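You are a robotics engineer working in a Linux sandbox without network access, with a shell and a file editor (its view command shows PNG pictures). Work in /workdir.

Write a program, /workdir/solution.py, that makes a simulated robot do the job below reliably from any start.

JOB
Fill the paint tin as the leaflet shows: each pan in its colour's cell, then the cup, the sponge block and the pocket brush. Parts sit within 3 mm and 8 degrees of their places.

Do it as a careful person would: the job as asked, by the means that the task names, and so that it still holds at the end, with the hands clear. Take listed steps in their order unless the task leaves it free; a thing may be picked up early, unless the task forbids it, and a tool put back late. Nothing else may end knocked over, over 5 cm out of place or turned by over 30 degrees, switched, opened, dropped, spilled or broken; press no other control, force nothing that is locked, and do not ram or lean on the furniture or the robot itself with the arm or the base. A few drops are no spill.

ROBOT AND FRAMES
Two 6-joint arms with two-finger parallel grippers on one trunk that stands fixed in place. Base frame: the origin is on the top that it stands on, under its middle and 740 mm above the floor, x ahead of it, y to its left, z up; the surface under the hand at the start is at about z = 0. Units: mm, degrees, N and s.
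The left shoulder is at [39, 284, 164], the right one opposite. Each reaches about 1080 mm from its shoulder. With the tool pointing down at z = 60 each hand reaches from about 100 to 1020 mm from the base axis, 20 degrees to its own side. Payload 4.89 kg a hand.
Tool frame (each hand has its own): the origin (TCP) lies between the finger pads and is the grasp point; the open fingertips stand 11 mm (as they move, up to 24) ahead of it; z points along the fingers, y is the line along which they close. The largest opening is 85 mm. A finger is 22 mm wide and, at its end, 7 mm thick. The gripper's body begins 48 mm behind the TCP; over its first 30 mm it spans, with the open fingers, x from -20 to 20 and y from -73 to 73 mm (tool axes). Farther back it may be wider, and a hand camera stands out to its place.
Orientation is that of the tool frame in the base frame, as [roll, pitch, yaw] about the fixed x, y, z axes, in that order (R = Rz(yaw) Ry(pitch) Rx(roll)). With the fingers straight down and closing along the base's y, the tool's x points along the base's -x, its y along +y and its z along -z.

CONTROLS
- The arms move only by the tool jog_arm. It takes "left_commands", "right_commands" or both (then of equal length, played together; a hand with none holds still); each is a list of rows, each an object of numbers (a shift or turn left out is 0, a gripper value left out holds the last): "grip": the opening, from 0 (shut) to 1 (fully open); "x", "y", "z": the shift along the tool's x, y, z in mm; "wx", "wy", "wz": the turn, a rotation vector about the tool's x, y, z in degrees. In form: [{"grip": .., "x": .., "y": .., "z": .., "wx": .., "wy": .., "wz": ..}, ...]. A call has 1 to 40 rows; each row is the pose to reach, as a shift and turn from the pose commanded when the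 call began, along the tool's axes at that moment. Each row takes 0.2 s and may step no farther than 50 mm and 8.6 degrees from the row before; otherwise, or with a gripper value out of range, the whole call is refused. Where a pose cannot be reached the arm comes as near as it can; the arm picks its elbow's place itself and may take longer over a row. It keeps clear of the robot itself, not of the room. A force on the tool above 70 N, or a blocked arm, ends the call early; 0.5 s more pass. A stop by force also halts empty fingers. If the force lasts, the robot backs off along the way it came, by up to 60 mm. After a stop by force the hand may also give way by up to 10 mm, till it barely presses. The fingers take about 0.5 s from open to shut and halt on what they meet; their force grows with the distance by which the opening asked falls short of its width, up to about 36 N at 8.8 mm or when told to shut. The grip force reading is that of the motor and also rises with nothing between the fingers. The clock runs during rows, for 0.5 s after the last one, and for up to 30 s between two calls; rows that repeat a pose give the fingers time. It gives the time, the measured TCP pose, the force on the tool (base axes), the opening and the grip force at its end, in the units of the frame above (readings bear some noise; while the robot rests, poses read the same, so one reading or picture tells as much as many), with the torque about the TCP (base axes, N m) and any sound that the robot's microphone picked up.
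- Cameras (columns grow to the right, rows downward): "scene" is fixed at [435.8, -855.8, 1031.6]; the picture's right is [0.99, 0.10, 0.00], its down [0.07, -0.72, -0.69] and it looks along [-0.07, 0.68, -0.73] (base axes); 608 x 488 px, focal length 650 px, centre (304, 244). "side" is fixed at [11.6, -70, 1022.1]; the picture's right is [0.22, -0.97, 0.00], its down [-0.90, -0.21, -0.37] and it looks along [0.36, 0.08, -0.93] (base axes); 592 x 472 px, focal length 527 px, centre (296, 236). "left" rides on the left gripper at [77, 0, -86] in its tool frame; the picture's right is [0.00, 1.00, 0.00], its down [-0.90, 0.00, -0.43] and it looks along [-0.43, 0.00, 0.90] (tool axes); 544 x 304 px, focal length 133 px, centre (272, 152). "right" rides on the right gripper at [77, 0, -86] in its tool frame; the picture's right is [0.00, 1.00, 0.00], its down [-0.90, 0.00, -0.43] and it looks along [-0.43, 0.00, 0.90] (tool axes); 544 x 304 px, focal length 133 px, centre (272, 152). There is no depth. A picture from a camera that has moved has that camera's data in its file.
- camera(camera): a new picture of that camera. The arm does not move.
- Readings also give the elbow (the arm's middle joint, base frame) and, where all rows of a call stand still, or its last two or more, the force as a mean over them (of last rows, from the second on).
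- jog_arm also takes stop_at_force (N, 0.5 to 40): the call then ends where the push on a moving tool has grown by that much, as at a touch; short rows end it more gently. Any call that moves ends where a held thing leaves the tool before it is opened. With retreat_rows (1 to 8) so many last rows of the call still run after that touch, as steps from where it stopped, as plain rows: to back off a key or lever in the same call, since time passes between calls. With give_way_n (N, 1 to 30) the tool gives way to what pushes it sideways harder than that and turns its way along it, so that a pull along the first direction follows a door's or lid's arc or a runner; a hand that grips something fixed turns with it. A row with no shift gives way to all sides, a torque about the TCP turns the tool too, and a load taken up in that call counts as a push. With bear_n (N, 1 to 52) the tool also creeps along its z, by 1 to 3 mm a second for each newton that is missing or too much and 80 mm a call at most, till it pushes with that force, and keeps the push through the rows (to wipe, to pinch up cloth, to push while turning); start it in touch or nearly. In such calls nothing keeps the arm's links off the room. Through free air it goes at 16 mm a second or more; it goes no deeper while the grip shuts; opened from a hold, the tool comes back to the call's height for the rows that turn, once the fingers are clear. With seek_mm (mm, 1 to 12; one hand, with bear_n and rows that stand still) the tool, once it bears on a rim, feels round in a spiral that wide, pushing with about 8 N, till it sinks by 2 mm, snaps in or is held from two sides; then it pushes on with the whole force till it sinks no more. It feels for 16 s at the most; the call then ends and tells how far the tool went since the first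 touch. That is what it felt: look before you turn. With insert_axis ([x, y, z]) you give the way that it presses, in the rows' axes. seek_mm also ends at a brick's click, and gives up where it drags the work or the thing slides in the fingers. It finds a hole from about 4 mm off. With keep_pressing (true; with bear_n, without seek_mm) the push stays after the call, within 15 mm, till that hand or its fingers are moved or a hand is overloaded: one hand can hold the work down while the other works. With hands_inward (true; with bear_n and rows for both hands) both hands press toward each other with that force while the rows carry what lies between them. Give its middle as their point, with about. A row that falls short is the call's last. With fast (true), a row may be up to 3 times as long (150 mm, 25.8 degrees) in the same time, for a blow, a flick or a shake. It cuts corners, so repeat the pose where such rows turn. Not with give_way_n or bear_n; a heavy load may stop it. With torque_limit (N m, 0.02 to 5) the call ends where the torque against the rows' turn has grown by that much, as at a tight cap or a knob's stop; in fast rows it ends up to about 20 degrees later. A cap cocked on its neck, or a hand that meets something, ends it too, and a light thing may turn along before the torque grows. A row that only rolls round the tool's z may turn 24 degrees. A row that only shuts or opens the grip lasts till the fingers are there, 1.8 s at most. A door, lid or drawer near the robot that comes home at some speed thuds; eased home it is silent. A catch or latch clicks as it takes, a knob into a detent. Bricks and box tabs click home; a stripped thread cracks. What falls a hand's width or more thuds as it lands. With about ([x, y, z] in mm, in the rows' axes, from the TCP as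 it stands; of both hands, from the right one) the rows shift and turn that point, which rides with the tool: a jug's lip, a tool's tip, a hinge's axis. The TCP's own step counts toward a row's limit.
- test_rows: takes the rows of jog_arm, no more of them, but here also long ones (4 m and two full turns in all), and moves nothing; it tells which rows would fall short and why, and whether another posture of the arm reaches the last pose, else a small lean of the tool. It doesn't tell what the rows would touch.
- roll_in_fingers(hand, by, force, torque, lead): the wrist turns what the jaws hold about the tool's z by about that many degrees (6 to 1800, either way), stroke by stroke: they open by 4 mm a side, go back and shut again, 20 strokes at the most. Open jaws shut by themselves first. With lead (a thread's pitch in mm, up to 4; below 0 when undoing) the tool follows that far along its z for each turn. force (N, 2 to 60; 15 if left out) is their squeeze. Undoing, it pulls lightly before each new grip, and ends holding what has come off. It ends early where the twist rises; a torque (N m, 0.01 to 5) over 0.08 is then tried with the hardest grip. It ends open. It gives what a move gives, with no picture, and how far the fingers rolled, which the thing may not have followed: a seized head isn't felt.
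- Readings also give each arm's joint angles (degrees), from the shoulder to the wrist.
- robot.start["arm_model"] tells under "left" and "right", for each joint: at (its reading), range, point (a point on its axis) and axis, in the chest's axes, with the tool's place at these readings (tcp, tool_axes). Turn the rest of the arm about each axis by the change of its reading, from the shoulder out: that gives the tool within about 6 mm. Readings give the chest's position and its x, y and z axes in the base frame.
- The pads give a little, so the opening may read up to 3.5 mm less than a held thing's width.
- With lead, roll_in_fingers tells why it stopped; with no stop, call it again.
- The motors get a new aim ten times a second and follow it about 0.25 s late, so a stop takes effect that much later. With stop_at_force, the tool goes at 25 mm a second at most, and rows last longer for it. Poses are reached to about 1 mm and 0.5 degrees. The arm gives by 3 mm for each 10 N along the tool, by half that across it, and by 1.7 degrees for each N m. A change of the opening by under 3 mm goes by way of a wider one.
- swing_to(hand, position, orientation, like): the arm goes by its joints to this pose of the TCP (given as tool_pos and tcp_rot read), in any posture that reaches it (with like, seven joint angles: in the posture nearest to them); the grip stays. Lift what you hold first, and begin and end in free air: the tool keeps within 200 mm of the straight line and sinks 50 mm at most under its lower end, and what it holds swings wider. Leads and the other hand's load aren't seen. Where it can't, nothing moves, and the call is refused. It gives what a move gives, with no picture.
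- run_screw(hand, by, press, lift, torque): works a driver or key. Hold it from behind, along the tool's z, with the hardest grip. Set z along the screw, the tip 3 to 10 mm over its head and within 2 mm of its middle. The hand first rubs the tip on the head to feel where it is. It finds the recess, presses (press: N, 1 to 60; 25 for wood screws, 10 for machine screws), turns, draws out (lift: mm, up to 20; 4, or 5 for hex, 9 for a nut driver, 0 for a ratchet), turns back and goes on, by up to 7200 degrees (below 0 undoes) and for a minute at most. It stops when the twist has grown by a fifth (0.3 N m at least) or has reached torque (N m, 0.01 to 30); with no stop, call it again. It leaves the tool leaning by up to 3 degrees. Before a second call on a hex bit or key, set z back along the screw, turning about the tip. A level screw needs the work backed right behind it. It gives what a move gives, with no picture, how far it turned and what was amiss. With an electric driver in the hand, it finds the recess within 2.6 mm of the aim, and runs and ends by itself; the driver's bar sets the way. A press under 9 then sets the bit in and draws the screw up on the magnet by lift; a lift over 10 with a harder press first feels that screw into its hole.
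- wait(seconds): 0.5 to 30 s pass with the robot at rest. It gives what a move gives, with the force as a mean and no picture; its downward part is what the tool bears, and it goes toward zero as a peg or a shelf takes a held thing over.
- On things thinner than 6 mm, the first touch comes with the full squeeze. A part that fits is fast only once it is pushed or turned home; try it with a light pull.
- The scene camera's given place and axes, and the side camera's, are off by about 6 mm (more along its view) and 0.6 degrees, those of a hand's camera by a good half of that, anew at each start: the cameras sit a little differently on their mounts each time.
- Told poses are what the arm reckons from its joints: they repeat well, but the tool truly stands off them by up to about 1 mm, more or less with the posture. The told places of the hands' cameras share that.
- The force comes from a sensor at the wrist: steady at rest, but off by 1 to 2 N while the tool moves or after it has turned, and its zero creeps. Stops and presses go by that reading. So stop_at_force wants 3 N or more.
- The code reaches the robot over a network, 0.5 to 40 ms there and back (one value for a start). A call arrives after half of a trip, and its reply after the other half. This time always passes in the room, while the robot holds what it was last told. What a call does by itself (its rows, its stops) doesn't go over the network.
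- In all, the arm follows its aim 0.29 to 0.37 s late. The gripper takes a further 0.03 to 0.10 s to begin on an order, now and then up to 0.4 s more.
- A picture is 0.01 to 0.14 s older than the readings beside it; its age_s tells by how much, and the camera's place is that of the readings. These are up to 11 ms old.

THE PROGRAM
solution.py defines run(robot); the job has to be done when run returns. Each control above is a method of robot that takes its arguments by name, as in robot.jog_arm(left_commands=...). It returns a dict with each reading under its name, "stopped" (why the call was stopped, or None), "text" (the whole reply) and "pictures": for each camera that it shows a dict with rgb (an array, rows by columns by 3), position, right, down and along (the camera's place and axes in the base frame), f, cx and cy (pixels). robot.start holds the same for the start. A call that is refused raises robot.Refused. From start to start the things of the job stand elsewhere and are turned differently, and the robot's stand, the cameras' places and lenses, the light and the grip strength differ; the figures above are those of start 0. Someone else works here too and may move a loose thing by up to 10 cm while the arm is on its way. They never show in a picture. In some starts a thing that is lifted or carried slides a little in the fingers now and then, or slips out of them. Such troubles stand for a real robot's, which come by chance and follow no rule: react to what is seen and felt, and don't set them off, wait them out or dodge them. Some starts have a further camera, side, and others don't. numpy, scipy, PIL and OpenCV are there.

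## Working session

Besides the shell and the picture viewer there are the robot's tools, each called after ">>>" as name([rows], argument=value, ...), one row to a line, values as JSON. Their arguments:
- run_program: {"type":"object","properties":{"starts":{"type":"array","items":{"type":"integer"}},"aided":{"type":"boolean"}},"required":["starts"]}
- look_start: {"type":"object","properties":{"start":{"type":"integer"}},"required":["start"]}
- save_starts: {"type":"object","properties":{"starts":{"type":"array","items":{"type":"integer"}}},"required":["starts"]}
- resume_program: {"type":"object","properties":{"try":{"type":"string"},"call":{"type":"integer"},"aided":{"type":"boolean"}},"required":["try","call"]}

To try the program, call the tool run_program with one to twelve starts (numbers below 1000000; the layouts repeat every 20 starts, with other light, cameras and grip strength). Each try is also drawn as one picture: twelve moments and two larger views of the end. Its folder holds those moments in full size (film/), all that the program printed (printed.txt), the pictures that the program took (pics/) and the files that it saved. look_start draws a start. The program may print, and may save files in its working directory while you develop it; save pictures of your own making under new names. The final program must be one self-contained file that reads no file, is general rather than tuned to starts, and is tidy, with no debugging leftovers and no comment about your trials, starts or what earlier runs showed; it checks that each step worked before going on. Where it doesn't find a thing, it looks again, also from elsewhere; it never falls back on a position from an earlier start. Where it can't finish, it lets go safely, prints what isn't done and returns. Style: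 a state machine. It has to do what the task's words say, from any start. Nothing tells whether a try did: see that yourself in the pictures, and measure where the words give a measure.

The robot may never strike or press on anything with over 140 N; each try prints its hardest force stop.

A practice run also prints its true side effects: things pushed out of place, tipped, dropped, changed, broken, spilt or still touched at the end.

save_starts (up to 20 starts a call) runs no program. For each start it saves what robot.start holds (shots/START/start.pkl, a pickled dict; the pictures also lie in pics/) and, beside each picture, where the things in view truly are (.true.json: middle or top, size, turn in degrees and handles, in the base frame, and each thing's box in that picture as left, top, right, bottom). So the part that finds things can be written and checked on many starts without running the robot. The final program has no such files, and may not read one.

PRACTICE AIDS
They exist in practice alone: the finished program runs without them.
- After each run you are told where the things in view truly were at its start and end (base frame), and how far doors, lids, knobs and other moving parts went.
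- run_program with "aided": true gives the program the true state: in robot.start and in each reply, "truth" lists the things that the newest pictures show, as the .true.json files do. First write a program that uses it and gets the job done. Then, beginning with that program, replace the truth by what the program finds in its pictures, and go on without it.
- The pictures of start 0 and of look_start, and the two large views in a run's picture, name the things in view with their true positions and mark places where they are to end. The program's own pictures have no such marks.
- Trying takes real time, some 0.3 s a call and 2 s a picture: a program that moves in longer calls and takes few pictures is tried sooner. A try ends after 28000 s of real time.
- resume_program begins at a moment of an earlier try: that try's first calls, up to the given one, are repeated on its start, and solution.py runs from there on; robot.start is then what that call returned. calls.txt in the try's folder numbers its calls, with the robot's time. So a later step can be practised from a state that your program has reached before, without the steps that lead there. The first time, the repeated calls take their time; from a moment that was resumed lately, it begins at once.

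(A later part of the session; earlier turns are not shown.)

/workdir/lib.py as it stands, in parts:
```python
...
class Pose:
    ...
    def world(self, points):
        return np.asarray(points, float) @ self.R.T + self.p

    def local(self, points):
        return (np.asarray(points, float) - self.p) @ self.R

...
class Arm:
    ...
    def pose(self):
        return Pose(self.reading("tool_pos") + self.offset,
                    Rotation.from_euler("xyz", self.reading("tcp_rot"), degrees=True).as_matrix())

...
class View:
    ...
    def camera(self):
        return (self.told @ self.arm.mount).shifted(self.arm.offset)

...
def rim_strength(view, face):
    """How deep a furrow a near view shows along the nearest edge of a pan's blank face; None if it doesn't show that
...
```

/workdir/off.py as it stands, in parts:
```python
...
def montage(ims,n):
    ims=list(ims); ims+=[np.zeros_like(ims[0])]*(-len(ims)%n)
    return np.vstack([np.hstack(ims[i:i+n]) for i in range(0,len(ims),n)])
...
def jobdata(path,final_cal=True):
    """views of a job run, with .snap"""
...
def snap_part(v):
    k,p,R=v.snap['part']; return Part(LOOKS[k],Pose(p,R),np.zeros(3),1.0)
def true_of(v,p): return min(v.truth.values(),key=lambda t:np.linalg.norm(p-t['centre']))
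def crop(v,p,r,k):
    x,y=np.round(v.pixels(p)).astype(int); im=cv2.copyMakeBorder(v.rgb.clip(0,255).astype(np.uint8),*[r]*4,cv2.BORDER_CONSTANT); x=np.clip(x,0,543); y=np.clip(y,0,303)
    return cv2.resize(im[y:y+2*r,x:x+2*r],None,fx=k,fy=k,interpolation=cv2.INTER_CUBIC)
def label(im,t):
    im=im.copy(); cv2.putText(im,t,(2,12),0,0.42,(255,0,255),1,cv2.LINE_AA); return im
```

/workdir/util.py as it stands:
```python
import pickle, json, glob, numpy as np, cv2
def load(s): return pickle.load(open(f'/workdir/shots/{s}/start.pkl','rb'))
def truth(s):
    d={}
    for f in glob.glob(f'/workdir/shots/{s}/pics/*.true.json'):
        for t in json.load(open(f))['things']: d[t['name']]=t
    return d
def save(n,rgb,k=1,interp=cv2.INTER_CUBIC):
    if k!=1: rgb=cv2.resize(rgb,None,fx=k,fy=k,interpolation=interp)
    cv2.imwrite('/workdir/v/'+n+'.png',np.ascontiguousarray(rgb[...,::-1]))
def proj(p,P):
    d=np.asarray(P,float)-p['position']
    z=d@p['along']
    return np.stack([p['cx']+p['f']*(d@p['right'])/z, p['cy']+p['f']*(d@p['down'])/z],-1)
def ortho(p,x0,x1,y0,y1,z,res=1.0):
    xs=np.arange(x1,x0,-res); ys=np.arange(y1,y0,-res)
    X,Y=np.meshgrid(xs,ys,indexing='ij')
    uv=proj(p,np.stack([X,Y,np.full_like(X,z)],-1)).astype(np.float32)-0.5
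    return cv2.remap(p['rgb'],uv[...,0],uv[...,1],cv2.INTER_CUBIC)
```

```bash
cd /workdir && cat src/30_view.py src/40_tin.py
```

```text
# ---------------------------------------------------------------------------------------------------------------------
# Pictures
# ---------------------------------------------------------------------------------------------------------------------

EDGE_NOISE = 0.35  # pixels
LEAST_EDGE = 7.0  # grey levels per pixel


def sample(image, pixels, method=cv2.INTER_LINEAR):
    """The image's values at these (column, row) places, which may have any shape."""
    flat = np.asarray(pixels, np.float32).reshape(-1, 2)
    count = len(flat)
    flat = np.vstack([flat, np.zeros((256 - count % 256, 2), np.float32)]).reshape(-1, 256, 2)
    values = cv2.remap(image, flat, None, method, borderMode=cv2.BORDER_REPLICATE)
    return values.reshape(-1, *image.shape[2:])[:count].reshape(*np.shape(pixels)[:-1], *image.shape[2:])


def solve(misses, x, spread, rounds=3):
    """Robust least squares: makes misses(x) small, in pixels, while x stays within about spread of zero."""
    for _ in range(rounds):
        now = misses(x)
        slopes = np.column_stack([(misses(x + 0.01 * step) - now) / 0.01 for step in np.eye(len(x))])
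        weights = 1 / (EDGE_NOISE ** 2 + now ** 2)
        firmness = slopes.T @ (weights[:, None] * slopes) + np.diag(1 / spread ** 2)
        x = x - np.linalg.solve(firmness, slopes.T @ (weights * now) + x / spread ** 2)
    return x


def joined(outlines):
    return tuple(np.vstack(column) for column in zip(*outlines))


def line_edge(a, b, step):
    """An outline, which is points and the edge's direction at each, along a line and short of its ends."""
    points = along_line(a, b, step)[1:-1]
    return points, np.tile(unit(np.subtract(b, a)), (len(points), 1))


def rectangle_edges(middle, half, step):
    corners = middle + np.array([(-1, -1, 0), (1, -1, 0), (1, 1, 0), (-1, 1, 0)]) * (*half, 0)
    return joined([line_edge(a, b, step) for a, b in zip(corners, np.roll(corners, -1, 0))])


def circle_edges(middle, radius, count):
    spokes = turn(np.outer(np.arange(count) * 360 / count, Z)) @ X
    return middle + radius * spokes, np.cross(Z, spokes)


@dataclass
class Edges:
    """Points of a model, in its own frame, and the edges at which a view shows them."""
    view: "View"
    points: np.ndarray
    pixels: np.ndarray
    normals: np.ndarray
    sought: int

    def misses(self, pose, camera=None):
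        return ((self.view.pixels(pose.world(self.points), camera) - self.pixels) * self.normals).sum(1)


class View:
    """A picture of a hand camera. Its place follows the arm's newest calibration."""

    def __init__(self, arm, picture):
        self.arm, self.opening = arm, arm.opening
        self.f, self.centre = picture["f"], np.array([picture["cx"], picture["cy"]]) - 0.5
        axes = np.column_stack([picture[key] for key in ("right", "down", "along")])
        self.told = Pose(picture["position"], turn(turn_of(axes)))
        self.told_tool = arm.pose.shifted(-arm.offset)
        self.rgb = picture["rgb"].astype(np.float32)
        self.free = self._clear_of_robot()

    @property
    def camera(self):
        return (self.told @ self.arm.mount).shifted(self.arm.offset)

    @property
    def tool(self):
        return self.told_tool.shifted(self.arm.offset)

    def pixels(self, points, camera=None):
        local = (camera or self.camera).local(points)
        return self.centre + self.f * local[..., :2] / np.maximum(local[..., 2:], 1.0)

    def cover(self, pieces, grow=0):
        """The pixels that convex pieces cover; each is given by points."""
        mask = np.zeros(self.rgb.shape[:2], np.uint8)
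        for points in pieces:
            local = self.camera.local(points)
            ahead, behind = local[local[:, 2] >= 8], local[local[:, 2] < 8]
            if len(ahead):
                links = behind - ahead[:, None]
                cuts = ahead[:, None] + links * (8 - ahead[:, None, 2:]) / links[..., 2:]
                hull = cv2.convexHull(self.pixels(np.vstack([ahead, *cuts]), Pose()).astype(np.float32))
                cv2.fillConvexPoly(mask, np.round(hull * 8).astype(np.int32), 1, shift=3)
        return cv2.dilate(mask, np.ones((3, 3), np.uint8), iterations=grow) > 0 if grow else mask > 0

    def _clear_of_robot(self):
        pieces = [self.tool.world(piece) for piece in hand_outline(self.opening)]
        ball = 68 * unit(np.delete(grid(*[(-1, 0, 1)] * 3), 13, 0))
        for arm in self.arm.rig.arms:
            posture = arm.posture(arm.pose)
            ends = [arm.base * (1, 1, 0), arm.base] + ([posture.stand[-1, :3]] if posture else [])
            pieces += [np.vstack([a + ball, b + ball]) for a, b in zip(ends, ends[1:])]
        free = ~self.cover(pieces, grow=2)
        free[:2] = free[-2:] = free[:, :2] = free[:, -2:] = False
        return free.astype(np.float32)

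    def without(self, pieces):
        """The same view, blind where these convex pieces are."""
        view = copy.copy(self)
        view.free = self.free * ~self.cover(pieces, grow=1)
        return view

    def shows(self, points):
        return sample(self.free, self.pixels(points)) > 0.99

    def colours(self, points):
        """The white-balanced colours at these points."""
        return sample(self.rgb, self.pixels(points)) / self.arm.balance

    def plan(self, frame, xs, ys):
        """The picture as it falls on a frame's xy plane, with x down the rows; grey where it shows nothing."""
        points = frame.world(np.stack([*np.meshgrid(xs, ys, indexing="ij"), np.zeros((len(xs), len(ys)))], -1))
        return np.where(self.shows(points)[..., None], self.colours(points), np.float32(130))

    def edges(self, pose, outline, reach, innermost=False):
        """Seeks an edge within reach pixels of each point of an outline at this pose: a strong one near by, or
        the first clear one on the way out from the outline's middle."""
        points, directions = outline
        world = pose.world(points)
        pixels = self.pixels(world)
        along = unit(self.pixels(world + 0.1 * directions @ pose.R.T) - pixels)
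        normals = along[:, ::-1] * (1, -1)
        normals[(normals * (pixels - self.pixels(pose.p))).sum(1) < 0] *= -1
        shown = (sample(self.free, pixels[:, None] + normals[:, None] * [[-reach], [0], [reach]]) > 0.99).all(1)
        points, pixels, along, normals = points[shown], pixels[shown], along[shown], normals[shown]
        steps = np.arange(-round(4 * reach) - 3, round(4 * reach) + 4) / 4
        across = pixels[:, None] + normals[:, None] * steps[:, None]
        profile = sum(sample(self.rgb, across + side * along[:, None], cv2.INTER_CUBIC) for side in (-0.8, 0, 0.8)) / 3
        slope = np.linalg.norm(profile[:, 4:] - profile[:, :-4], axis=2)
        before, here, after = slope[:, :-2], slope[:, 1:-1], slope[:, 2:]
        peaks = (here >= before) & (here > after) & (here > LEAST_EDGE)
        if innermost:
            merit = peaks * (here > 0.5 * here.max(1, keepdims=True))
        else:
            merit = peaks * np.sqrt(here) * np.exp(-0.7 * (steps[3:-3] / reach) ** 2)
        found = merit.any(1)
        pick = np.flatnonzero(found), merit[found].argmax(1)
        fine = 0.125 * (before[pick] - after[pick]) / (before[pick] - 2 * here[pick] + after[pick])
        pixels = pixels[found] + normals[found] * (steps[3:-3][pick[1]] + fine)[:, None]
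        return Edges(self, points[found], pixels, normals[found], len(points))


def fit_outline(views, pose, outline, spread, reaches, innermost=False):
    """Moves a pose, within about spread (6 values), till outline(view, pose) lies on the edges in the views.
    Returns the pose and the edges."""
    step, edges = np.zeros(6), []
    for reach in reaches:
        now = pose.nudged(step)
        edges = [view.edges(now, outline(view, now), reach, innermost) for view in views]
        cameras = [view.camera for view in views]

        def misses(x):
            moved = pose.nudged(x)
            return np.concatenate([e.misses(moved, camera) for e, camera in zip(edges, cameras)])

        step = solve(misses, step, np.array(spread, float), rounds=2)
    return pose.nudged(step), edges


def agreement(pose, edges):
    """How many of the points that were sought lie on an edge, and their share."""
    hits = sum((np.abs(e.misses(pose)) < 0.7).sum() for e in edges)
    return hits, hits / max(sum(e.sought for e in edges), 1)


# ---------------------------------------------------------------------------------------------------------------------
# The tin, in its own frame: the origin is on the table under the middle of its base, and x points to the open lid
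# ---------------------------------------------------------------------------------------------------------------------

COLOURS = {"white": (222, 222, 226), "yellow": (215, 192, 47), "orange": (210, 116, 48), "red": (195, 50, 47),
           "pink": (220, 115, 179), "purple": (102, 62, 143), "blue": (52, 101, 192), "teal": (45, 154, 169),
           "green": (74, 146, 60), "brown": (122, 80, 56), "grey": (137, 141, 149), "black": (56, 55, 57)}
MAT_TOP, FLOOR, PAPER, WALL_TOP, RING_TOP, RIM_TOP, POST_TOP = 9.0, 13.0, 13.75, 17.75, 19.25, 24.85, 28.0
MAT_X, MAT_Y = (-75.5, 203.5), (-358.5, 358.5)
TIN_X, TIN_Y = (-62.5, 191.0), (-107.7, 107.7)
HINGE_X, RIM = (60.4, 68.4), 3.25
CELLS = dict(zip(COLOURS, grid((29.1, -28.85), 85.75 - 24 * np.arange(6), (FLOOR,))))
SWATCHES = dict(zip(COLOURS, grid((161.15, 103.2), 85.65 - 24 * np.arange(6), (PAPER,))))
CUP_RING, SPONGE_FRAME = np.array([31.55, -78.1, FLOOR]), np.array([-30.8, -78.0, FLOOR])
CRADLES = (-14.0, 66.0)  # the y of the two that hold the brush
SWATCH_HALF = np.array([16.15, 10.2])
PAPER_X = 127.0  # blank paper, between the rows of swatches
CHART = np.mean(list(SWATCHES.values()), 0)
CHART_EDGES = joined([rectangle_edges(middle, SWATCH_HALF, 4.5) for middle in SWATCHES.values()])
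INSERT_EDGES = joined([rectangle_edges((*middle[:2], WALL_TOP), (15.6, 10.3), 7) for middle in CELLS.values()]
                      + [rectangle_edges((*SPONGE_FRAME[:2], WALL_TOP), half, 6) for half in ((14, 17.9), (16.9, 20.7))]
                      + [circle_edges((*CUP_RING[:2], RING_TOP), radius, 20) for radius in (18.2, 21.2)])


def tin_edges(view, tin):
    """The edges of the chart and the cells, and those of the black rim that stand out from this view."""
    eye = tin.local(view.camera.p)
    lines = []
    for side in (-1, 1):
        if side * eye[1] < 95:
            lines += [((x - 21, side * TIN_Y[1], RIM_TOP), (x + 21, side * TIN_Y[1], RIM_TOP)) for x in (0, 128)]
            lines += [((x - 43, side * (TIN_Y[1] - RIM), PAPER), (x + 43, side * (TIN_Y[1] - RIM), PAPER))
                      for x in (0, 128)]
    for low, high in ((TIN_X[0], TIN_X[0] + RIM), HINGE_X, (TIN_X[1] - RIM, TIN_X[1])):
        near, far = (high, low) if eye[0] > high else (low, high)
        if abs(eye[0] - near) > 12 and TIN_X[0] < eye[0] < TIN_X[1]:
            lines += [((near, -90, PAPER), (near, 90, PAPER)), ((far, -60, RIM_TOP), (far, 60, RIM_TOP))]
    return joined([CHART_EDGES, INSERT_EDGES] + [line_edge(a, b, 9) for a, b in lines])


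def tin_plan(xs, ys):
    """How the open tin looks from above."""
    x, y = np.meshgrid(xs, ys, indexing="ij")
    plan = np.full((*x.shape, 3), 215, np.float32)
    rim = np.minimum(np.abs(np.abs(x - 64) - 126), np.abs(x - 64)) < 5
    plan[rim | (np.abs(y) > 103)] = 45
    for name, middle in SWATCHES.items():
        plan[(np.abs(x - middle[0]) < SWATCH_HALF[0]) & (np.abs(y - middle[1]) < SWATCH_HALF[1])] = COLOURS[name]
    return cv2.GaussianBlur(plan, (0, 0), 0.8)


def match_tin(view, guess, xs, ys, step, reach, yaws):
    """Slides a part of the tin's plan over the view, up to reach from a guess. Returns the likeness and the pose."""
    template = tin_plan(np.arange(*xs, step), np.arange(*ys, step))
    pivot = np.array([np.mean(xs), np.mean(ys), 0])
    best = -1.0, guess
    for yaw in yaws:
        frame = guess @ Pose(pivot, turn(yaw * Z)) @ Pose(-pivot)
        plan = view.plan(frame.shifted(PAPER * Z), *(np.arange(a - reach, b + reach, step) for a, b in (xs, ys)))
        _, likeness, _, (column, row) = cv2.minMaxLoc(cv2.matchTemplate(plan, template, cv2.TM_CCOEFF_NORMED))
        if likeness > best[0]:
            best = likeness, frame @ Pose((row * step - reach, column * step - reach, 0))
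    return best


def find_tin(view):
    """The tin's pose, to a few mm, in a picture from high above; None if it isn't in it."""
    whole = (TIN_X[0] - 2, TIN_X[1] + 2), (TIN_Y[0] - 2, TIN_Y[1] + 2)
    _, tin = match_tin(view, Pose(view.camera.p * (1, 1, 0)), *whole, 4, 400, np.arange(0, 360, 6))
    likeness, tin = match_tin(view, tin, *whole, 2, 20, np.arange(-5, 6))
    return tin if likeness > 0.5 else None


def find_chart(view, tin):
    """The tin's pose as the colour chart gives it in a view whose camera isn't calibrated yet."""
    _, tin = match_tin(view, tin, (80, 184), (-52, 102), 1, 20, (-2, -1, 0, 1, 2))
    chart, _ = fit_outline([view], tin @ Pose(CHART), lambda *_: (CHART_EDGES[0] - CHART, CHART_EDGES[1]),
                           (3, 3, 5, 1, 1, 1), (2, 2, 1.5, 1.2))
    return chart @ Pose(-CHART)


def sight_tin(view, tin):
    """The tin's pose as this view alone gives it, and its edges there; None where they aren't found."""
    tin, edges = fit_outline([view], tin, tin_edges, (1.5, 1.5, 0.7, 0.15, 0.15, 0.4), (2.5, 2, 1.5, 1.2, 1))
    hits, share = agreement(tin, edges)
    return (tin, edges[0]) if hits > 60 and share > 0.5 else None


def calibrate(arm, sightings, tin, tin_known):
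    """Finds how the camera sits on the hand from the tin's edges, seen with the hand turned in several ways.
    The first arm gives the tin's pose, which is returned; the second one gets an offset that makes it agree."""
    def misses(x):
        mount, moved = Pose(x[:3], turn(x[3:6])), tin.nudged(np.r_[x[6:8], 0, 0, 0, x[8]])
        return np.concatenate([edges.misses(moved, edges.view.told @ mount) for edges in sightings])

    x = solve(misses, np.zeros(9), np.array([8, 8, 8, 1, 1, 1, 30, 30, 3.0]), rounds=25)
    if np.median(np.abs(misses(x))) > 0.5:
        raise Trouble(f"the {arm.side} camera's pictures of the tin don't agree")
    seen = tin.nudged(np.r_[x[6:8], 0, 0, 0, x[8]])
    arm.recalibrate(Pose(x[:3], turn(x[3:6])), tin.p - seen.p if tin_known else np.zeros(3))
    return tin if tin_known else seen


def white_balance(views, tin):
    """The colour of white in these views, from the chart's blank paper."""
    patches = [tin.world((PAPER_X, *middle[1:]) + grid((-2, 0, 2), (-5, 0, 5), (0,))) for middle in SWATCHES.values()]
    whites = [np.median(sample(view.rgb, view.pixels(patch)), 0)
              for view in views for patch in patches[:6] if view.shows(patch).all()]
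    unclipped = sorted(whites, key=np.max)[:len(whites) // 2 + 1]
    return np.median([white / white.mean() for white in unclipped], 0).astype(np.float32)


def tin_stops(tin):
    """The wooden blocks that keep the tin in its place."""
    spans = [((-72, -62), (73, 103)), ((191, 200), (73, 103)), ((-57, -27), (108, 117)), ((156, 186), (108, 117))]
    return [block(tin, xs, side * np.array(ys), (MAT_TOP, 21)) for xs, ys in spans for side in (-1, 1)]


def tin_solids(tin):
    """The tin's floor and rim, the cells' walls, the brush's cradles and the stops."""
    solids = [block(tin, TIN_X, TIN_Y, (0, FLOOR)), block(tin, (-48, -10), (-99, 99), (0, WALL_TOP)),
              block(tin, (10, 48), (-48, 99), (0, WALL_TOP)),
              block(tin @ Pose(CUP_RING), (-21.3, 21.3), (-21.3, 21.3), (0, RING_TOP - FLOOR), round=True)]
    solids += [block(tin, xs, TIN_Y, (0, RIM_TOP))
               for xs in ((TIN_X[0], TIN_X[0] + RIM), HINGE_X, (TIN_X[1] - RIM, TIN_X[1]))]
    for side in (-1, 1):
        solids.append(block(tin, TIN_X, (side * TIN_Y[1], side * (TIN_Y[1] - RIM)), (0, RIM_TOP)))
        solids += [block(tin, (side * 6.5, side * 9.5), (y - 3, y + 3), (0, POST_TOP)) for y in CRADLES]
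    return solids + [block(tin, (-6.5, 6.5), (y - 3, y + 3), (0, 22)) for y in CRADLES] + tin_stops(tin)


# ---------------------------------------------------------------------------------------------------------------------
# The leaflet, in its own frame: the origin is on the table under the middle of its foot, and it leans back along x
# ---------------------------------------------------------------------------------------------------------------------

SHEET = Pose((0, 0, 4.75), turn(-60 * Y))
SHEET_X, SHEET_Y = (0.0, 297.0), (-210.0, 210.0)


def sheet_edges(view, leaflet):
    points, directions = rectangle_edges((SHEET_X[1] / 2, 0, 0), (SHEET_X[1] / 2, SHEET_Y[1]), 12)
    return SHEET.world(points), directions @ SHEET.R.T


def find_leaflet(view, tin):
    """The leaflet's pose, to about a cm, in a picture from high above; None if it isn't in it."""
    paper = view.rgb.min(2) / (view.rgb.max(2) + 1)
    paper = cv2.GaussianBlur(np.minimum(paper, 0.85) * (view.rgb.max(2) > 90), (0, 0), 1)

    def border(inset):
        return SHEET.world(np.vstack([grid((inset,), np.linspace(-200, 200, 16), (0,)),
                                      grid(np.linspace(15, 120, 6), (inset - 210, 210 - inset), (0,))]))

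    places = tin.world(grid(np.arange(200, 440, 6), np.arange(-240, 241, 6), (0,)))
    best = 0.12, None
    for yaw in np.arange(-20, 21, 2):
        axes = turn(yaw * Z) @ tin.R
        inside, outside = (view.pixels(places[:, None] + border(inset) @ axes.T) for inset in (6, -7))
        shown = (sample(view.free, inside) > 0.99) & (sample(view.free, outside) > 0.99)
        contrast = ((sample(paper, inside) - sample(paper, outside)) * shown).sum(1) / np.maximum(shown.sum(1), 20)
        if contrast.max() > best[0]:
            best = contrast.max(), Pose(places[contrast.argmax()], axes)
    return best[1] and refit_leaflet([view], best[1])


def refit_leaflet(views, leaflet):
    return fit_outline(views, leaflet, sheet_edges, (10, 10, 0.01, 0.01, 0.01, 2), (4, 3, 2, 1.5))[0]


def leaflet_solids(leaflet):
    """The sheet and its stand."""
    return [block(leaflet @ SHEET, SHEET_X, SHEET_Y, (-6, 1)), block(leaflet, (0, 195), SHEET_Y, (0, 10))]
```

```bash
cd /workdir && head -40 runs/015_start28/notes.txt | cut -c1-170
```

```text
91s INSPECT yellow look0 [461.,437.,8.] tilt0 m0.67
  [28] inspected look0 m=0.67 true yellow d=[-0.6,0.5,0.5] tilt=0/0
  [29] hover merit=0.63 gap=[0.45,0.44]
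  [29] gripped slip=[0.,-0.31,-0.] true yellow d=[-0.1,0.6,-0.5] tilt=0/0 yaw=-162.0
  plan left final=True w=19.0 depth=1.0 lean=0 look0 flat=True tilt=0 m=0.67
  [29] lifted  true yellow d=[0.2,-0.1,0.3] tilt=0/0 yaw=-162.0
  [30] insert shift=[0.17,-0.17,0.] height=3.2 seen=True true yellow d=[-0.4,-0.6,-0.3] tilt=0/0 yaw=89.0
  [30] seek height=0. moved=[-2.64,-0.43,0.] true yellow d=[-0.4,0.,-0.5] tilt=0/1 yaw=90.0
  [31] check merit=0.54 gap=[0.47,0.74] unlike=0.12 true yellow d=[-0.,-0.,0.5] tilt=0/0 yaw=90.0
131s INSPECT white look2 [401.,-329.,9.] tilt90 m1.02
  [35] paint side p=[-3.64,-4.43]
  [35] inspected look2 m=0.98 true blue p d=[0.4,-1.5,0.5] tilt=90/90
  [36] hover merit=1.05 gap=[0.2,0.75]
  [36] gripped slip=[0.03,0.,-0.11] true blue p d=[-0.8,-0.1,-1.4] tilt=90/90 yaw=135.0
  plan right final=False w=30.0 depth=-2.9 lean=45 look2 flat=True tilt=90 m=0.98
  [36] lifted  true blue p d=[0.,-0.,-0.9] tilt=90/90 yaw=156.0
  [37] put down height=-0.86 true blue p d=[-1.1,0.1,-0.7] tilt=0/0 yaw=-60.0
164s INSPECT white look2 [401.,-265.,16.] tilt0 m0.98
  [40] inspected look0 m=0.87 true blue p d=[0.8,-0.7,0.5] tilt=0/0
172s INSPECT white look1 [292.,-337.,8.] tilt0 m0.94
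  [43] inspected look1 m=0.93 true pink p d=[0.2,-1.,0.5] tilt=180/0
  [47] peer rims=[0.07,0.03,0.06,0.04]
196s INSPECT white look1 [292.,-337.,7.] tilt0 m0.93
  [50] inspected look1 m=0.91 true pink p d=[-0.4,-1.,0.5] tilt=180/0
  [54] peer rims=[0.07,0.03,0.05,0.04]
220s INSPECT white look1 [292.,-337.,7.] tilt0 m0.91
  [57] inspected look1 m=0.95 true pink p d=[0.,-0.9,0.5] tilt=180/0
  [61] peer rims=[0.05,0.03,0.06,0.05]
243s INSPECT white look1 [292.,-337.,7.] tilt0 m0.95
  [64] inspected look1 m=0.93 true pink p d=[-0.1,-0.9,0.5] tilt=180/0
  [68] peer rims=[0.05,0.03,0.05,0.06]
266s INSPECT white look1 [292.,-337.,7.] tilt0 m0.93
  [71] inspected look1 m=0.95 true pink p d=[-0.,-0.9,0.5] tilt=180/0
  [75] peer rims=[0.06,0.02,0.06,0.05]
289s INSPECT white look1 [292.,-337.,7.] tilt0 m0.95
  [78] inspected look1 m=0.93 true pink p d=[-0.1,-0.9,0.5] tilt=180/0
  [82] peer rims=[0.06,0.03,0.05,0.05]
313s INSPECT white look1 [292.,-337.,7.] tilt0 m0.93
  [85] inspected look1 m=0.93 true pink p d=[-0.,-1.1,0.5] tilt=180/0
  [89] peer rims=[0.06,0.03,0.07,0.05]
```

```bash
cd /workdir && grep -n -A1 "peer" runs/015_start28/notes.txt | cut -c1-150 | tail -40; echo; grep -n "white" runs/015_start28/notes.txt | cut -c1-150 | tail -20; echo ======; grep -n -B2 -A3 "true white" runs/015_start34/notes.txt | cut -c1-150 | head -60
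```

```text
22:  [47] peer rims=[0.07,0.03,0.06,0.04]
23-196s INSPECT white look1 [292.,-337.,7.] tilt0 m0.93
--
25:  [54] peer rims=[0.07,0.03,0.05,0.04]
26-220s INSPECT white look1 [292.,-337.,7.] tilt0 m0.91
--
28:  [61] peer rims=[0.05,0.03,0.06,0.05]
29-243s INSPECT white look1 [292.,-337.,7.] tilt0 m0.95
--
31:  [68] peer rims=[0.05,0.03,0.05,0.06]
32-266s INSPECT white look1 [292.,-337.,7.] tilt0 m0.93
--
34:  [75] peer rims=[0.06,0.02,0.06,0.05]
35-289s INSPECT white look1 [292.,-337.,7.] tilt0 m0.95
--
37:  [82] peer rims=[0.06,0.03,0.05,0.05]
38-313s INSPECT white look1 [292.,-337.,7.] tilt0 m0.93
--
40:  [89] peer rims=[0.06,0.03,0.07,0.05]
41-336s INSPECT white look1 [292.,-337.,7.] tilt0 m0.93
--
43:  [96] peer rims=[0.05,0.02,0.07,0.05]
44-  [97] hover merit=1. gap=[0.31,0.59]

143:  [165] inspected look2 m=0.88 true white  d=[-0.,-0.7,0.5] tilt=90/90
145:  [166] gripped slip=[-0.26,-0.,0.29] true white  d=[0.6,-0.,-0.1] tilt=90/90 yaw=62.0
147:  [166] lifted  true white  d=[-0.1,0.2,-0.1] tilt=90/90 yaw=66.0
148:  [167] put down height=0.14 true white  d=[0.1,0.3,-0.5] tilt=0/0 yaw=0.0
150:  [170] inspected look1 m=0.85 true white  d=[-0.,-0.2,0.5] tilt=0/0
152:  [171] gripped slip=[0.05,0.,-0.15] true white  d=[-1.,0.4,0.1] tilt=1/180 yaw=0.0
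154:  [171] lifted  true white  d=[-0.9,0.5,0.4] tilt=1/180 yaw=0.0
155:  [172] put down height=0.9 true white  d=[-0.4,-0.1,0.2] tilt=90/90 yaw=6.0
158:  [175] inspected look2 m=0.89 true white  d=[-0.3,-0.6,0.5] tilt=90/90
160:  [176] gripped slip=[-0.36,0.,0.03] true white  d=[0.6,-0.3,-0.1] tilt=90/90 yaw=139.0
162:  [176] lifted  true white  d=[0.3,-0.4,0.4] tilt=90/90 yaw=158.0
163:  [177] put down height=0.61 true white  d=[0.1,0.4,0.1] tilt=1/0 yaw=0.0
165:  [180] inspected look1 m=0.89 true white  d=[-0.1,-0.3,0.5] tilt=0/0
167:  [181] gripped slip=[0.04,0.,-0.15] true white  d=[-0.9,-0.1,0.1] tilt=0/180 yaw=0.0
169:  [181] lifted  true white  d=[-0.6,-0.3,0.2] tilt=0/180 yaw=0.0
170:  [182] put down height=0.28 true white  d=[-0.2,0.2,-0.5] tilt=90/90 yaw=142.0
173:  [185] inspected look2 m=0.83 true white  d=[0.4,-0.5,0.5] tilt=90/90
175:  [186] gripped slip=[-0.56,0.,0.33] true white  d=[0.5,0.6,-0.3] tilt=90/90 yaw=64.0
177:  [186] lifted  true white  d=[0.6,0.2,0.4] tilt=90/90 yaw=64.0
178:  [187] put down height=0.5 true white  d=[-0.5,-0.1,0.5] tilt=1/0 yaw=0.0
======
19-160s INSPECT white look2 [467.,-132.,10.] tilt90 m0.86
20-  [44] paint side p=[-4.58,-4.99]
21:  [44] inspected look2 m=0.86 true white  d=[-0.4,0.3,0.5] tilt=90/90
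22-  [45] hover merit=0.73 gap=[0.37,0.15]
23:  [45] gripped slip=[-0.07,0.,0.23] true white  d=[0.8,0.3,0.1] tilt=90/90 yaw=-123.0
24-  plan right final=False w=30.0 depth=-2.8 lean=45 look2 flat=True tilt=90 m=0.86
25:  [45] lifted  true white  d=[0.2,0.3,0.4] tilt=90/90 yaw=-114.0
26:  [46] put down height=0.3 true white  d=[-0.2,-0.4,-0.5] tilt=90/90 yaw=71.0
27-204s INSPECT white look2 [395.,-199.,19.] tilt90 m0.86
28-  [49] paint side p=[-4.59,-5.04]
29:  [49] inspected look2 m=0.89 true white  d=[0.4,-0.1,0.5] tilt=90/90
30-  [50] hover merit=0.84 gap=[0.23,2.57]
31:  [50] gripped slip=[0.44,0.,0.18] true white  d=[0.6,0.1,-0.1] tilt=90/90 yaw=12.0
32-  plan right final=False w=30.0 depth=-3.4 lean=45 look2 flat=True tilt=90 m=0.89
33:  [50] lifted  true white  d=[0.8,-0.5,0.5] tilt=89/90 yaw=-29.0
34:  [51] put down height=0.46 true white  d=[-0.1,0.,0.] tilt=179/0 yaw=-90.0
35-234s INSPECT white look2 [395.,-200.,17.] tilt0 m0.89
36:  [54] inspected look1 m=0.91 true white  d=[0.6,-0.2,0.5] tilt=180/0
37-  [58] peer rims=[0.02,0.01,0.01,0.01]
38-  [59] hover merit=0.72 gap=[0.93,0.68]
39:  [59] gripped slip=[-0.21,0.,-0.44] true white  d=[-1.1,-0.1,0.3] tilt=179/180 yaw=-91.0
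40-  plan right final=False w=30.0 depth=-2.0 lean=38 look1 flat=True tilt=180 m=0.91
41:  [59] lifted  true white  d=[-0.7,0.3,0.5] tilt=179/180 yaw=-91.0
42:  [60] put down height=0.33 true white  d=[-0.1,-0.,-0.5] tilt=90/90 yaw=128.0
43-285s INSPECT white look1 [395.,-200.,19.] tilt90 m0.91
44-  [63] paint side p=[-4.67,-5.13]
45:  [63] inspected look2 m=0.87 true white  d=[-0.4,0.4,0.5] tilt=90/90
46-  [64] hover merit=0.85 gap=[0.44,0.28]
47:  [64] gripped slip=[-0.56,0.,0.16] true white  d=[1.4,0.1,0.6] tilt=90/90 yaw=-106.0
48-  plan right final=False w=30.0 depth=-2.7 lean=45 look2 flat=True tilt=90 m=0.87
49:  [64] lifted  true white  d=[0.8,-0.1,0.4] tilt=90/90 yaw=165.0
50:  [65] put down height=1.17 true white  d=[0.4,-0.3,0.5] tilt=180/0 yaw=90.0
51-315s INSPECT white look2 [395.,-200.,18.] tilt0 m0.87
52:  [68] inspected look1 m=0.95 true white  d=[0.9,-0.3,0.5] tilt=180/0
53-  [72] peer rims=[0.02,0.01,0.01,0.01]
54-  [73] hover merit=0.68 gap=[0.95,0.69]
55:  [73] gripped slip=[-0.29,-0.,-0.35] true white  d=[-0.5,-0.3,-0.2] tilt=180/180 yaw=90.0
56-  plan right final=False w=30.0 depth=-1.9 lean=38 look1 flat=True tilt=180 m=0.95
57:  [73] lifted  true white  d=[-0.1,0.4,-0.4] tilt=180/180 yaw=90.0
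58:  [74] put down height=0.05 true white  d=[0.1,-0.4,-0.7] tilt=90/90 yaw=96.0
59-365s INSPECT white look1 [395.,-199.,18.] tilt90 m0.95
60-  [77] paint side p=[-4.61,-5.02]
61:  [77] inspected look2 m=0.87 true white  d=[-0.1,-0.2,0.5] tilt=90/90
62-  [78] hover merit=0.89 gap=[0.23,0.76]
63:  [78] gripped slip=[-0.16,0.,0.04] true white  d=[1.,-0.5,0.3] tilt=90/90 yaw=59.0
64-  plan right final=False w=30.0 depth=-2.9 lean=45 look2 flat=True tilt=90 m=0.87
65:  [78] lifted  true white  d=[0.2,-0.1,0.5] tilt=90/90 yaw=61.0
66:  [79] put down height=0.79 true white  d=[0.4,-0.2,0.1] tilt=179/0 yaw=-90.0
67-395s INSPECT white look2 [395.,-200.,17.] tilt0 m0.87
68:  [82] inspected look1 m=0.89 true white  d=[1.1,-0.4,0.5] tilt=180/0
69-  [86] peer rims=[0.01,0.02,0.01,0.01]
70-  [87] hover merit=0.7 gap=[1.25,1.9]
71:  [87] gripped slip=[0.18,0.,0.05] true white  d=[-0.6,0.1,-0.2] tilt=180/180 yaw=-90.0
72-  plan right final=False w=30.0 depth=-1.3 lean=38 look1 flat=True tilt=180 m=0.89
73:  [87] lifted  true white  d=[0.1,0.3,0.5] tilt=180/180 yaw=-90.0
74:  [88] put down height=0.52 true white  d=[-0.2,-0.,-0.3] tilt=90/90 yaw=58.0
75-447s INSPECT white look1 [395.,-200.,19.] tilt90 m0.89
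76-  [91] paint side p=[-4.68,-5.06]
77:  [91] inspected look2 m=0.88 true white  d=[-0.3,-0.3,0.5] tilt=90/90
78-  [92] hover merit=0.82 gap=[0.66,2.88]
```

```bash
cd /workdir && cat t15.py t16.py t17.py; grep -n -B1 -A12 "DROP white" runs/015_start47/notes.txt | cut -c1-150 | head -60
```

```text
from off import *
ims=[]
for r,ids in (('013_start64',(28,29,30,48,49)),('013_start87',(33,34,45,46,47)),('013_start131',(28,29,30,31,32,50,51,52,53,54)),('012_start8',(43,44,54,56,58))):
    rig,room,views=jobdata(r)
    for i in ids:
        v=views[i]; p=snap_part(v); t=true_of(v,p.pose.p); eye=p.pose.local(v.camera.p); e=np.clip(eye,-PAN.half,PAN.half)*(0.4,0.4,1)
        im=crop(v,p.pose.world(e),36,4).astype(float); im=((im/v.arm.balance-40)*190/ (np.percentile(im,85)-40)).clip(0,255).astype(np.uint8)
        ims.append(label(im,f"{r[9:]} {v.index} {t['name'][:5]} {t['tilt']} {eye.round()}"))
save('a',montage(ims,5))
from off import *
DATA=[]
for r in ('013_start64','013_start87','013_start131','012_start8','012_start0','012_start5','012_start12'):
    rig,room,views=jobdata(r)
    for v in views:
        if v.tag in('peer','near') and v.truth and v.snap['part'][0]==1:
            p=snap_part(v); t=true_of(v,p.pose.p)
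            if p.tilt>90: p.pose=p.pose@Pose(R=turn(180*Y))
            DATA.append((r[9:],v,p,t))
def strip(v,p):
    eye=p.pose.local(v.camera.p); k=np.abs(eye[:2]).argmax(); out=np.eye(3)[k]*np.sign(eye[k]); along=np.eye(3)[1-k]
    edge=out*PAN.half+6.5*Z
    across=unit(np.cross(along,eye-edge)); across*=np.sign(across@out)
    L=PAN.half[1-k]-2.5
    pts=edge+np.arange(-L,L+.01,0.5)[:,None,None]*along+np.arange(-4.5,4.01,0.2)[None,:,None]*across
    w=p.pose.world(pts)
    return sample(v.rgb,v.pixels(w),cv2.INTER_CUBIC)/v.arm.balance, v.shows(w).all(), k, np.linalg.norm(v.pixels(p.pose.world(edge+across))-v.pixels(p.pose.world(edge)))
def valley(a):
    left=np.maximum.accumulate(a,1); right=np.maximum.accumulate(a[:,::-1],1)[:,::-1]
    return (np.minimum(left,right)-a).max(1)
if __name__=='__main__':
  for r,v,p,t in DATA:
    s,ok,k,sc=strip(v,p)
    L=np.log(s+10); Ls=cv2.GaussianBlur(L,(0,0),sigmaX=0.7,sigmaY=2)
    tn=cv2.GaussianBlur(L[...,0]-L[...,2],(0,0),sigmaX=1.5,sigmaY=6)
    mott=np.abs(np.diff(cv2.GaussianBlur(L.mean(2),(0,0),sigmaX=1,sigmaY=1)[::3],2,0))
    print(r,v.index,t['name'][:5],t['tilt'],p.pose.local(v.camera.p).round(),ok,k,f'{sc:.1f}','valley',[round(float(np.median(valley(Ls[...,c]))),3) for c in (0,2)],'tint',round(float(np.median(valley(tn))),3),'mott',mott.mean(0).max().round(3),np.median(mott).round(3))
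from t16 import *
from collections import defaultdict
G=defaultdict(list)
for r,v,p,t in DATA:
    s,ok,k,sc=strip(v,p)
    eye=p.pose.local(v.camera.p)
    if not ok or np.abs(eye[:2]).max()-PAN.half[k]<0.33*(eye[2]-7) or t['tilt']==19: continue
    L=np.log(s+10)[:,4:-5]
    A=cv2.GaussianBlur(L,(0,0),sigmaX=0.6,sigmaY=1.0)
    f1=np.percentile(valley(A[...,2]),85); f2=np.percentile(np.minimum(valley(A[...,2]),valley(A[...,0])),85)
    tn=cv2.GaussianBlur(L[...,0]-L[...,2],(0,0),sigmaX=1.5,sigmaY=6); f3=np.median(valley(tn))
    G[r,t['name'][:5],t['tilt'],v.tag].append((f1,f2,f3))
for k,f in G.items():
    f=(np.array(f)*1000).round().astype(int)[:12]
    print(k); 
    for c in f.T: print('    ',c)
66-  [81] lifted  true white  d=[-1.5,-0.1,0.3] tilt=1/0 yaw=-120.0
67:  DROP white at [84.,-41.,0.] -> [89.,-15.,21.] tilt=180 world [329.0, -115.0, 21.0]
68-444s RECOVER white look1 [324.,-141.,63.] tilt0 m0.92
69-446s SEARCH_TIN white look1 [324.,-141.,63.] tilt0 m0.92
70-  [86] stray spot=[330.75,-113.6,13.] merit=[0.96]
71-463s INSPECT white look1 [328.,-116.,21.] tilt0 m0.96
72-  [89] inspected look1 m=0.93 true white  d=[1.,0.5,0.5] tilt=180/0
73-  [93] peer rims=[0.01,0.01,0.,0.02]
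74-  [94] hover merit=0.97 gap=[0.25,0.57]
75-  [94] gripped slip=[-0.,-0.,0.3] true white  d=[-0.9,0.1,-0.5] tilt=180/180 yaw=96.0
76-  plan right final=False w=19.0 depth=4.3 lean=0 look1 flat=True tilt=180 m=0.93
77-  [94] lifted  true white  d=[-1.1,0.3,-0.4] tilt=180/180 yaw=96.0
78-  [95] put down height=2.1 true white  d=[-0.3,0.3,1.6] tilt=179/180 yaw=150.0
79-510s INSPECT white look1 [320.,65.,19.] tilt180 m0.93
```

```bash
cd /workdir && sed -n 44,145p runs/015_start28/notes.txt | grep -v -E "hover|gripped|lifted|insert|check" | cut -c1-140 | head -60; cat > t23.py <<'E'
from off import *
ims=[]
for r,ids in (('015_start28',(44,45,46,47)),('015_start34',(55,56,57,58)),('015_start47',None),('013_start64',None),('013_start87',None),('014_start26',None)):
    rig,room,views=jobdata(r)
    if ids is None: ids=[v.index for v in views if v.tag=='peer'][:4]
    for i in (list(ids)+[ids[-1]]*4)[:4]:
        v=views[i]; p=snap_part(v); t=true_of(v,p.pose.p); eye=p.pose.local(v.camera.p)
        im=crop(v,p.pose.world(7*Z),42,3).astype(float); im=((im/v.arm.balance-40)*190/ (np.percentile(im,85)-40)).clip(0,255).astype(np.uint8)
        ims.append(label(im,f"{r[9:]} {v.index} {t['name'][:5]} {t['tilt']} {eye.round()} {rim_strength(v,p.seen) or 0:.3f}"))
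save('a',montage(ims,4))
E
python3 t23.py
```

```text
  plan right final=True w=30.0 depth=-0.9 lean=0 look1 flat=True tilt=0 m=0.95
  [98] seek height=0.1 moved=[0.12,0.32,0.1] true pink p d=[-1.,-0.3,-0.4] tilt=179/1 yaw=-90.0
396s INSPECT orange look0 [440.,-203.,16.] tilt0 m0.87
  [103] inspected look0 m=0.94 true orange d=[0.3,-0.5,0.5] tilt=0/0
  plan right final=True w=30.0 depth=0.8 lean=0 look0 flat=True tilt=0 m=0.94
431s INSPECT pink look1 [492.,-296.,16.] tilt0 m0.88
  [110] inspected look1 m=0.91 true white  d=[-0.1,0.3,0.5] tilt=0/0
  plan right final=False w=30.0 depth=-1.3 lean=38 look1 flat=True tilt=180 m=0.91
  [112] put down height=-0.42 true white  d=[0.5,0.2,-0.7] tilt=90/90 yaw=71.0
460s INSPECT pink look1 [445.,-189.,18.] tilt90 m0.91
  [115] paint side p=[-4.77,-5.04]
  [115] inspected look2 m=0.88 true white  d=[0.2,-0.8,0.5] tilt=90/90
  plan right final=False w=30.0 depth=-2.9 lean=45 look2 flat=True tilt=90 m=0.88
  [117] put down height=0.48 true white  d=[0.2,-0.1,-0.2] tilt=0/0 yaw=0.0
494s INSPECT pink look2 [444.,-189.,17.] tilt0 m0.88
  [120] inspected look1 m=0.85 true white  d=[-0.1,-1.,0.5] tilt=0/0
  plan right final=False w=30.0 depth=-2.0 lean=38 look1 flat=True tilt=180 m=0.85
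  [122] put down height=0.69 true white  d=[0.1,0.3,0.3] tilt=90/90 yaw=30.0
526s INSPECT pink look1 [445.,-188.,19.] tilt90 m0.85
  [125] paint side p=[-4.8,-5.02]
  [125] inspected look2 m=0.83 true white  d=[0.6,0.2,0.5] tilt=90/90
  plan right final=False w=30.0 depth=-3.0 lean=45 look2 flat=True tilt=90 m=0.83
  [127] put down height=0.61 true white  d=[0.3,0.2,-0.1] tilt=1/0 yaw=0.0
560s INSPECT pink look2 [444.,-189.,17.] tilt0 m0.83
  [130] inspected look1 m=0.91 true white  d=[-0.1,-0.4,0.5] tilt=0/0
  plan right final=False w=30.0 depth=-1.5 lean=37 look1 flat=True tilt=180 m=0.91
  [132] put down height=0.22 true white  d=[-0.1,0.1,-0.5] tilt=90/90 yaw=40.0
592s INSPECT pink look1 [445.,-189.,19.] tilt90 m0.91
  [135] paint side p=[-4.84,-5.07]
  [135] inspected look2 m=0.89 true white  d=[0.5,0.1,0.5] tilt=90/90
  plan right final=False w=30.0 depth=-3.1 lean=45 look2 flat=True tilt=90 m=0.89
  [137] put down height=0.39 true white  d=[-0.6,-0.1,0.4] tilt=0/0 yaw=0.0
626s INSPECT pink look2 [444.,-189.,17.] tilt0 m0.89
  [140] inspected look1 m=0.87 true white  d=[0.6,-0.6,0.5] tilt=0/0
  plan right final=False w=30.0 depth=-1.9 lean=38 look1 flat=True tilt=180 m=0.87
  [142] put down height=0.04 true white  d=[-0.1,-0.,-0.8] tilt=90/90 yaw=171.0
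658s INSPECT pink look1 [444.,-189.,19.] tilt90 m0.87
  [145] paint side p=[-4.82,-5.05]
  [145] inspected look2 m=0.82 true white  d=[0.5,-0.8,0.5] tilt=90/90
  plan right final=False w=30.0 depth=-2.9 lean=45 look2 flat=True tilt=90 m=0.82
  [147] put down height=0.53 true white  d=[-0.4,-0.,0.5] tilt=1/0 yaw=1.0
692s INSPECT pink look2 [444.,-189.,17.] tilt0 m0.82
  [150] inspected look1 m=0.89 true white  d=[0.5,-0.9,0.5] tilt=0/0
  plan right final=False w=30.0 depth=-1.7 lean=38 look1 flat=True tilt=180 m=0.89
  [152] put down height=0.37 true white  d=[0.1,-0.1,-0.1] tilt=89/90 yaw=-52.0
724s INSPECT pink look1 [445.,-189.,19.] tilt90 m0.89
  [155] paint side p=[-4.65,-5.04]
  [155] inspected look2 m=0.89 true white  d=[-0.1,-0.7,0.5] tilt=90/90
  plan right final=False w=30.0 depth=-3.1 lean=45 look2 flat=True tilt=90 m=0.89
  [157] put down height=1.03 true white  d=[0.4,-0.,0.4] tilt=1/0 yaw=0.0
758s INSPECT pink look2 [444.,-189.,18.] tilt0 m0.89
  [160] inspected look1 m=0.85 true white  d=[-0.,-0.3,0.5] tilt=0/0
  plan right final=False w=30.0 depth=-1.1 lean=38 look1 flat=True tilt=180 m=0.85
  [162] put down height=0.26 true white  d=[0.2,-0.1,-0.2] tilt=90/90 yaw=52.0
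789s INSPECT pink look1 [445.,-189.,19.] tilt90 m0.85
  [165] paint side p=[-4.83,-4.99]
  [165] inspected look2 m=0.88 true white  d=[-0.,-0.7,0.5] tilt=90/90
```

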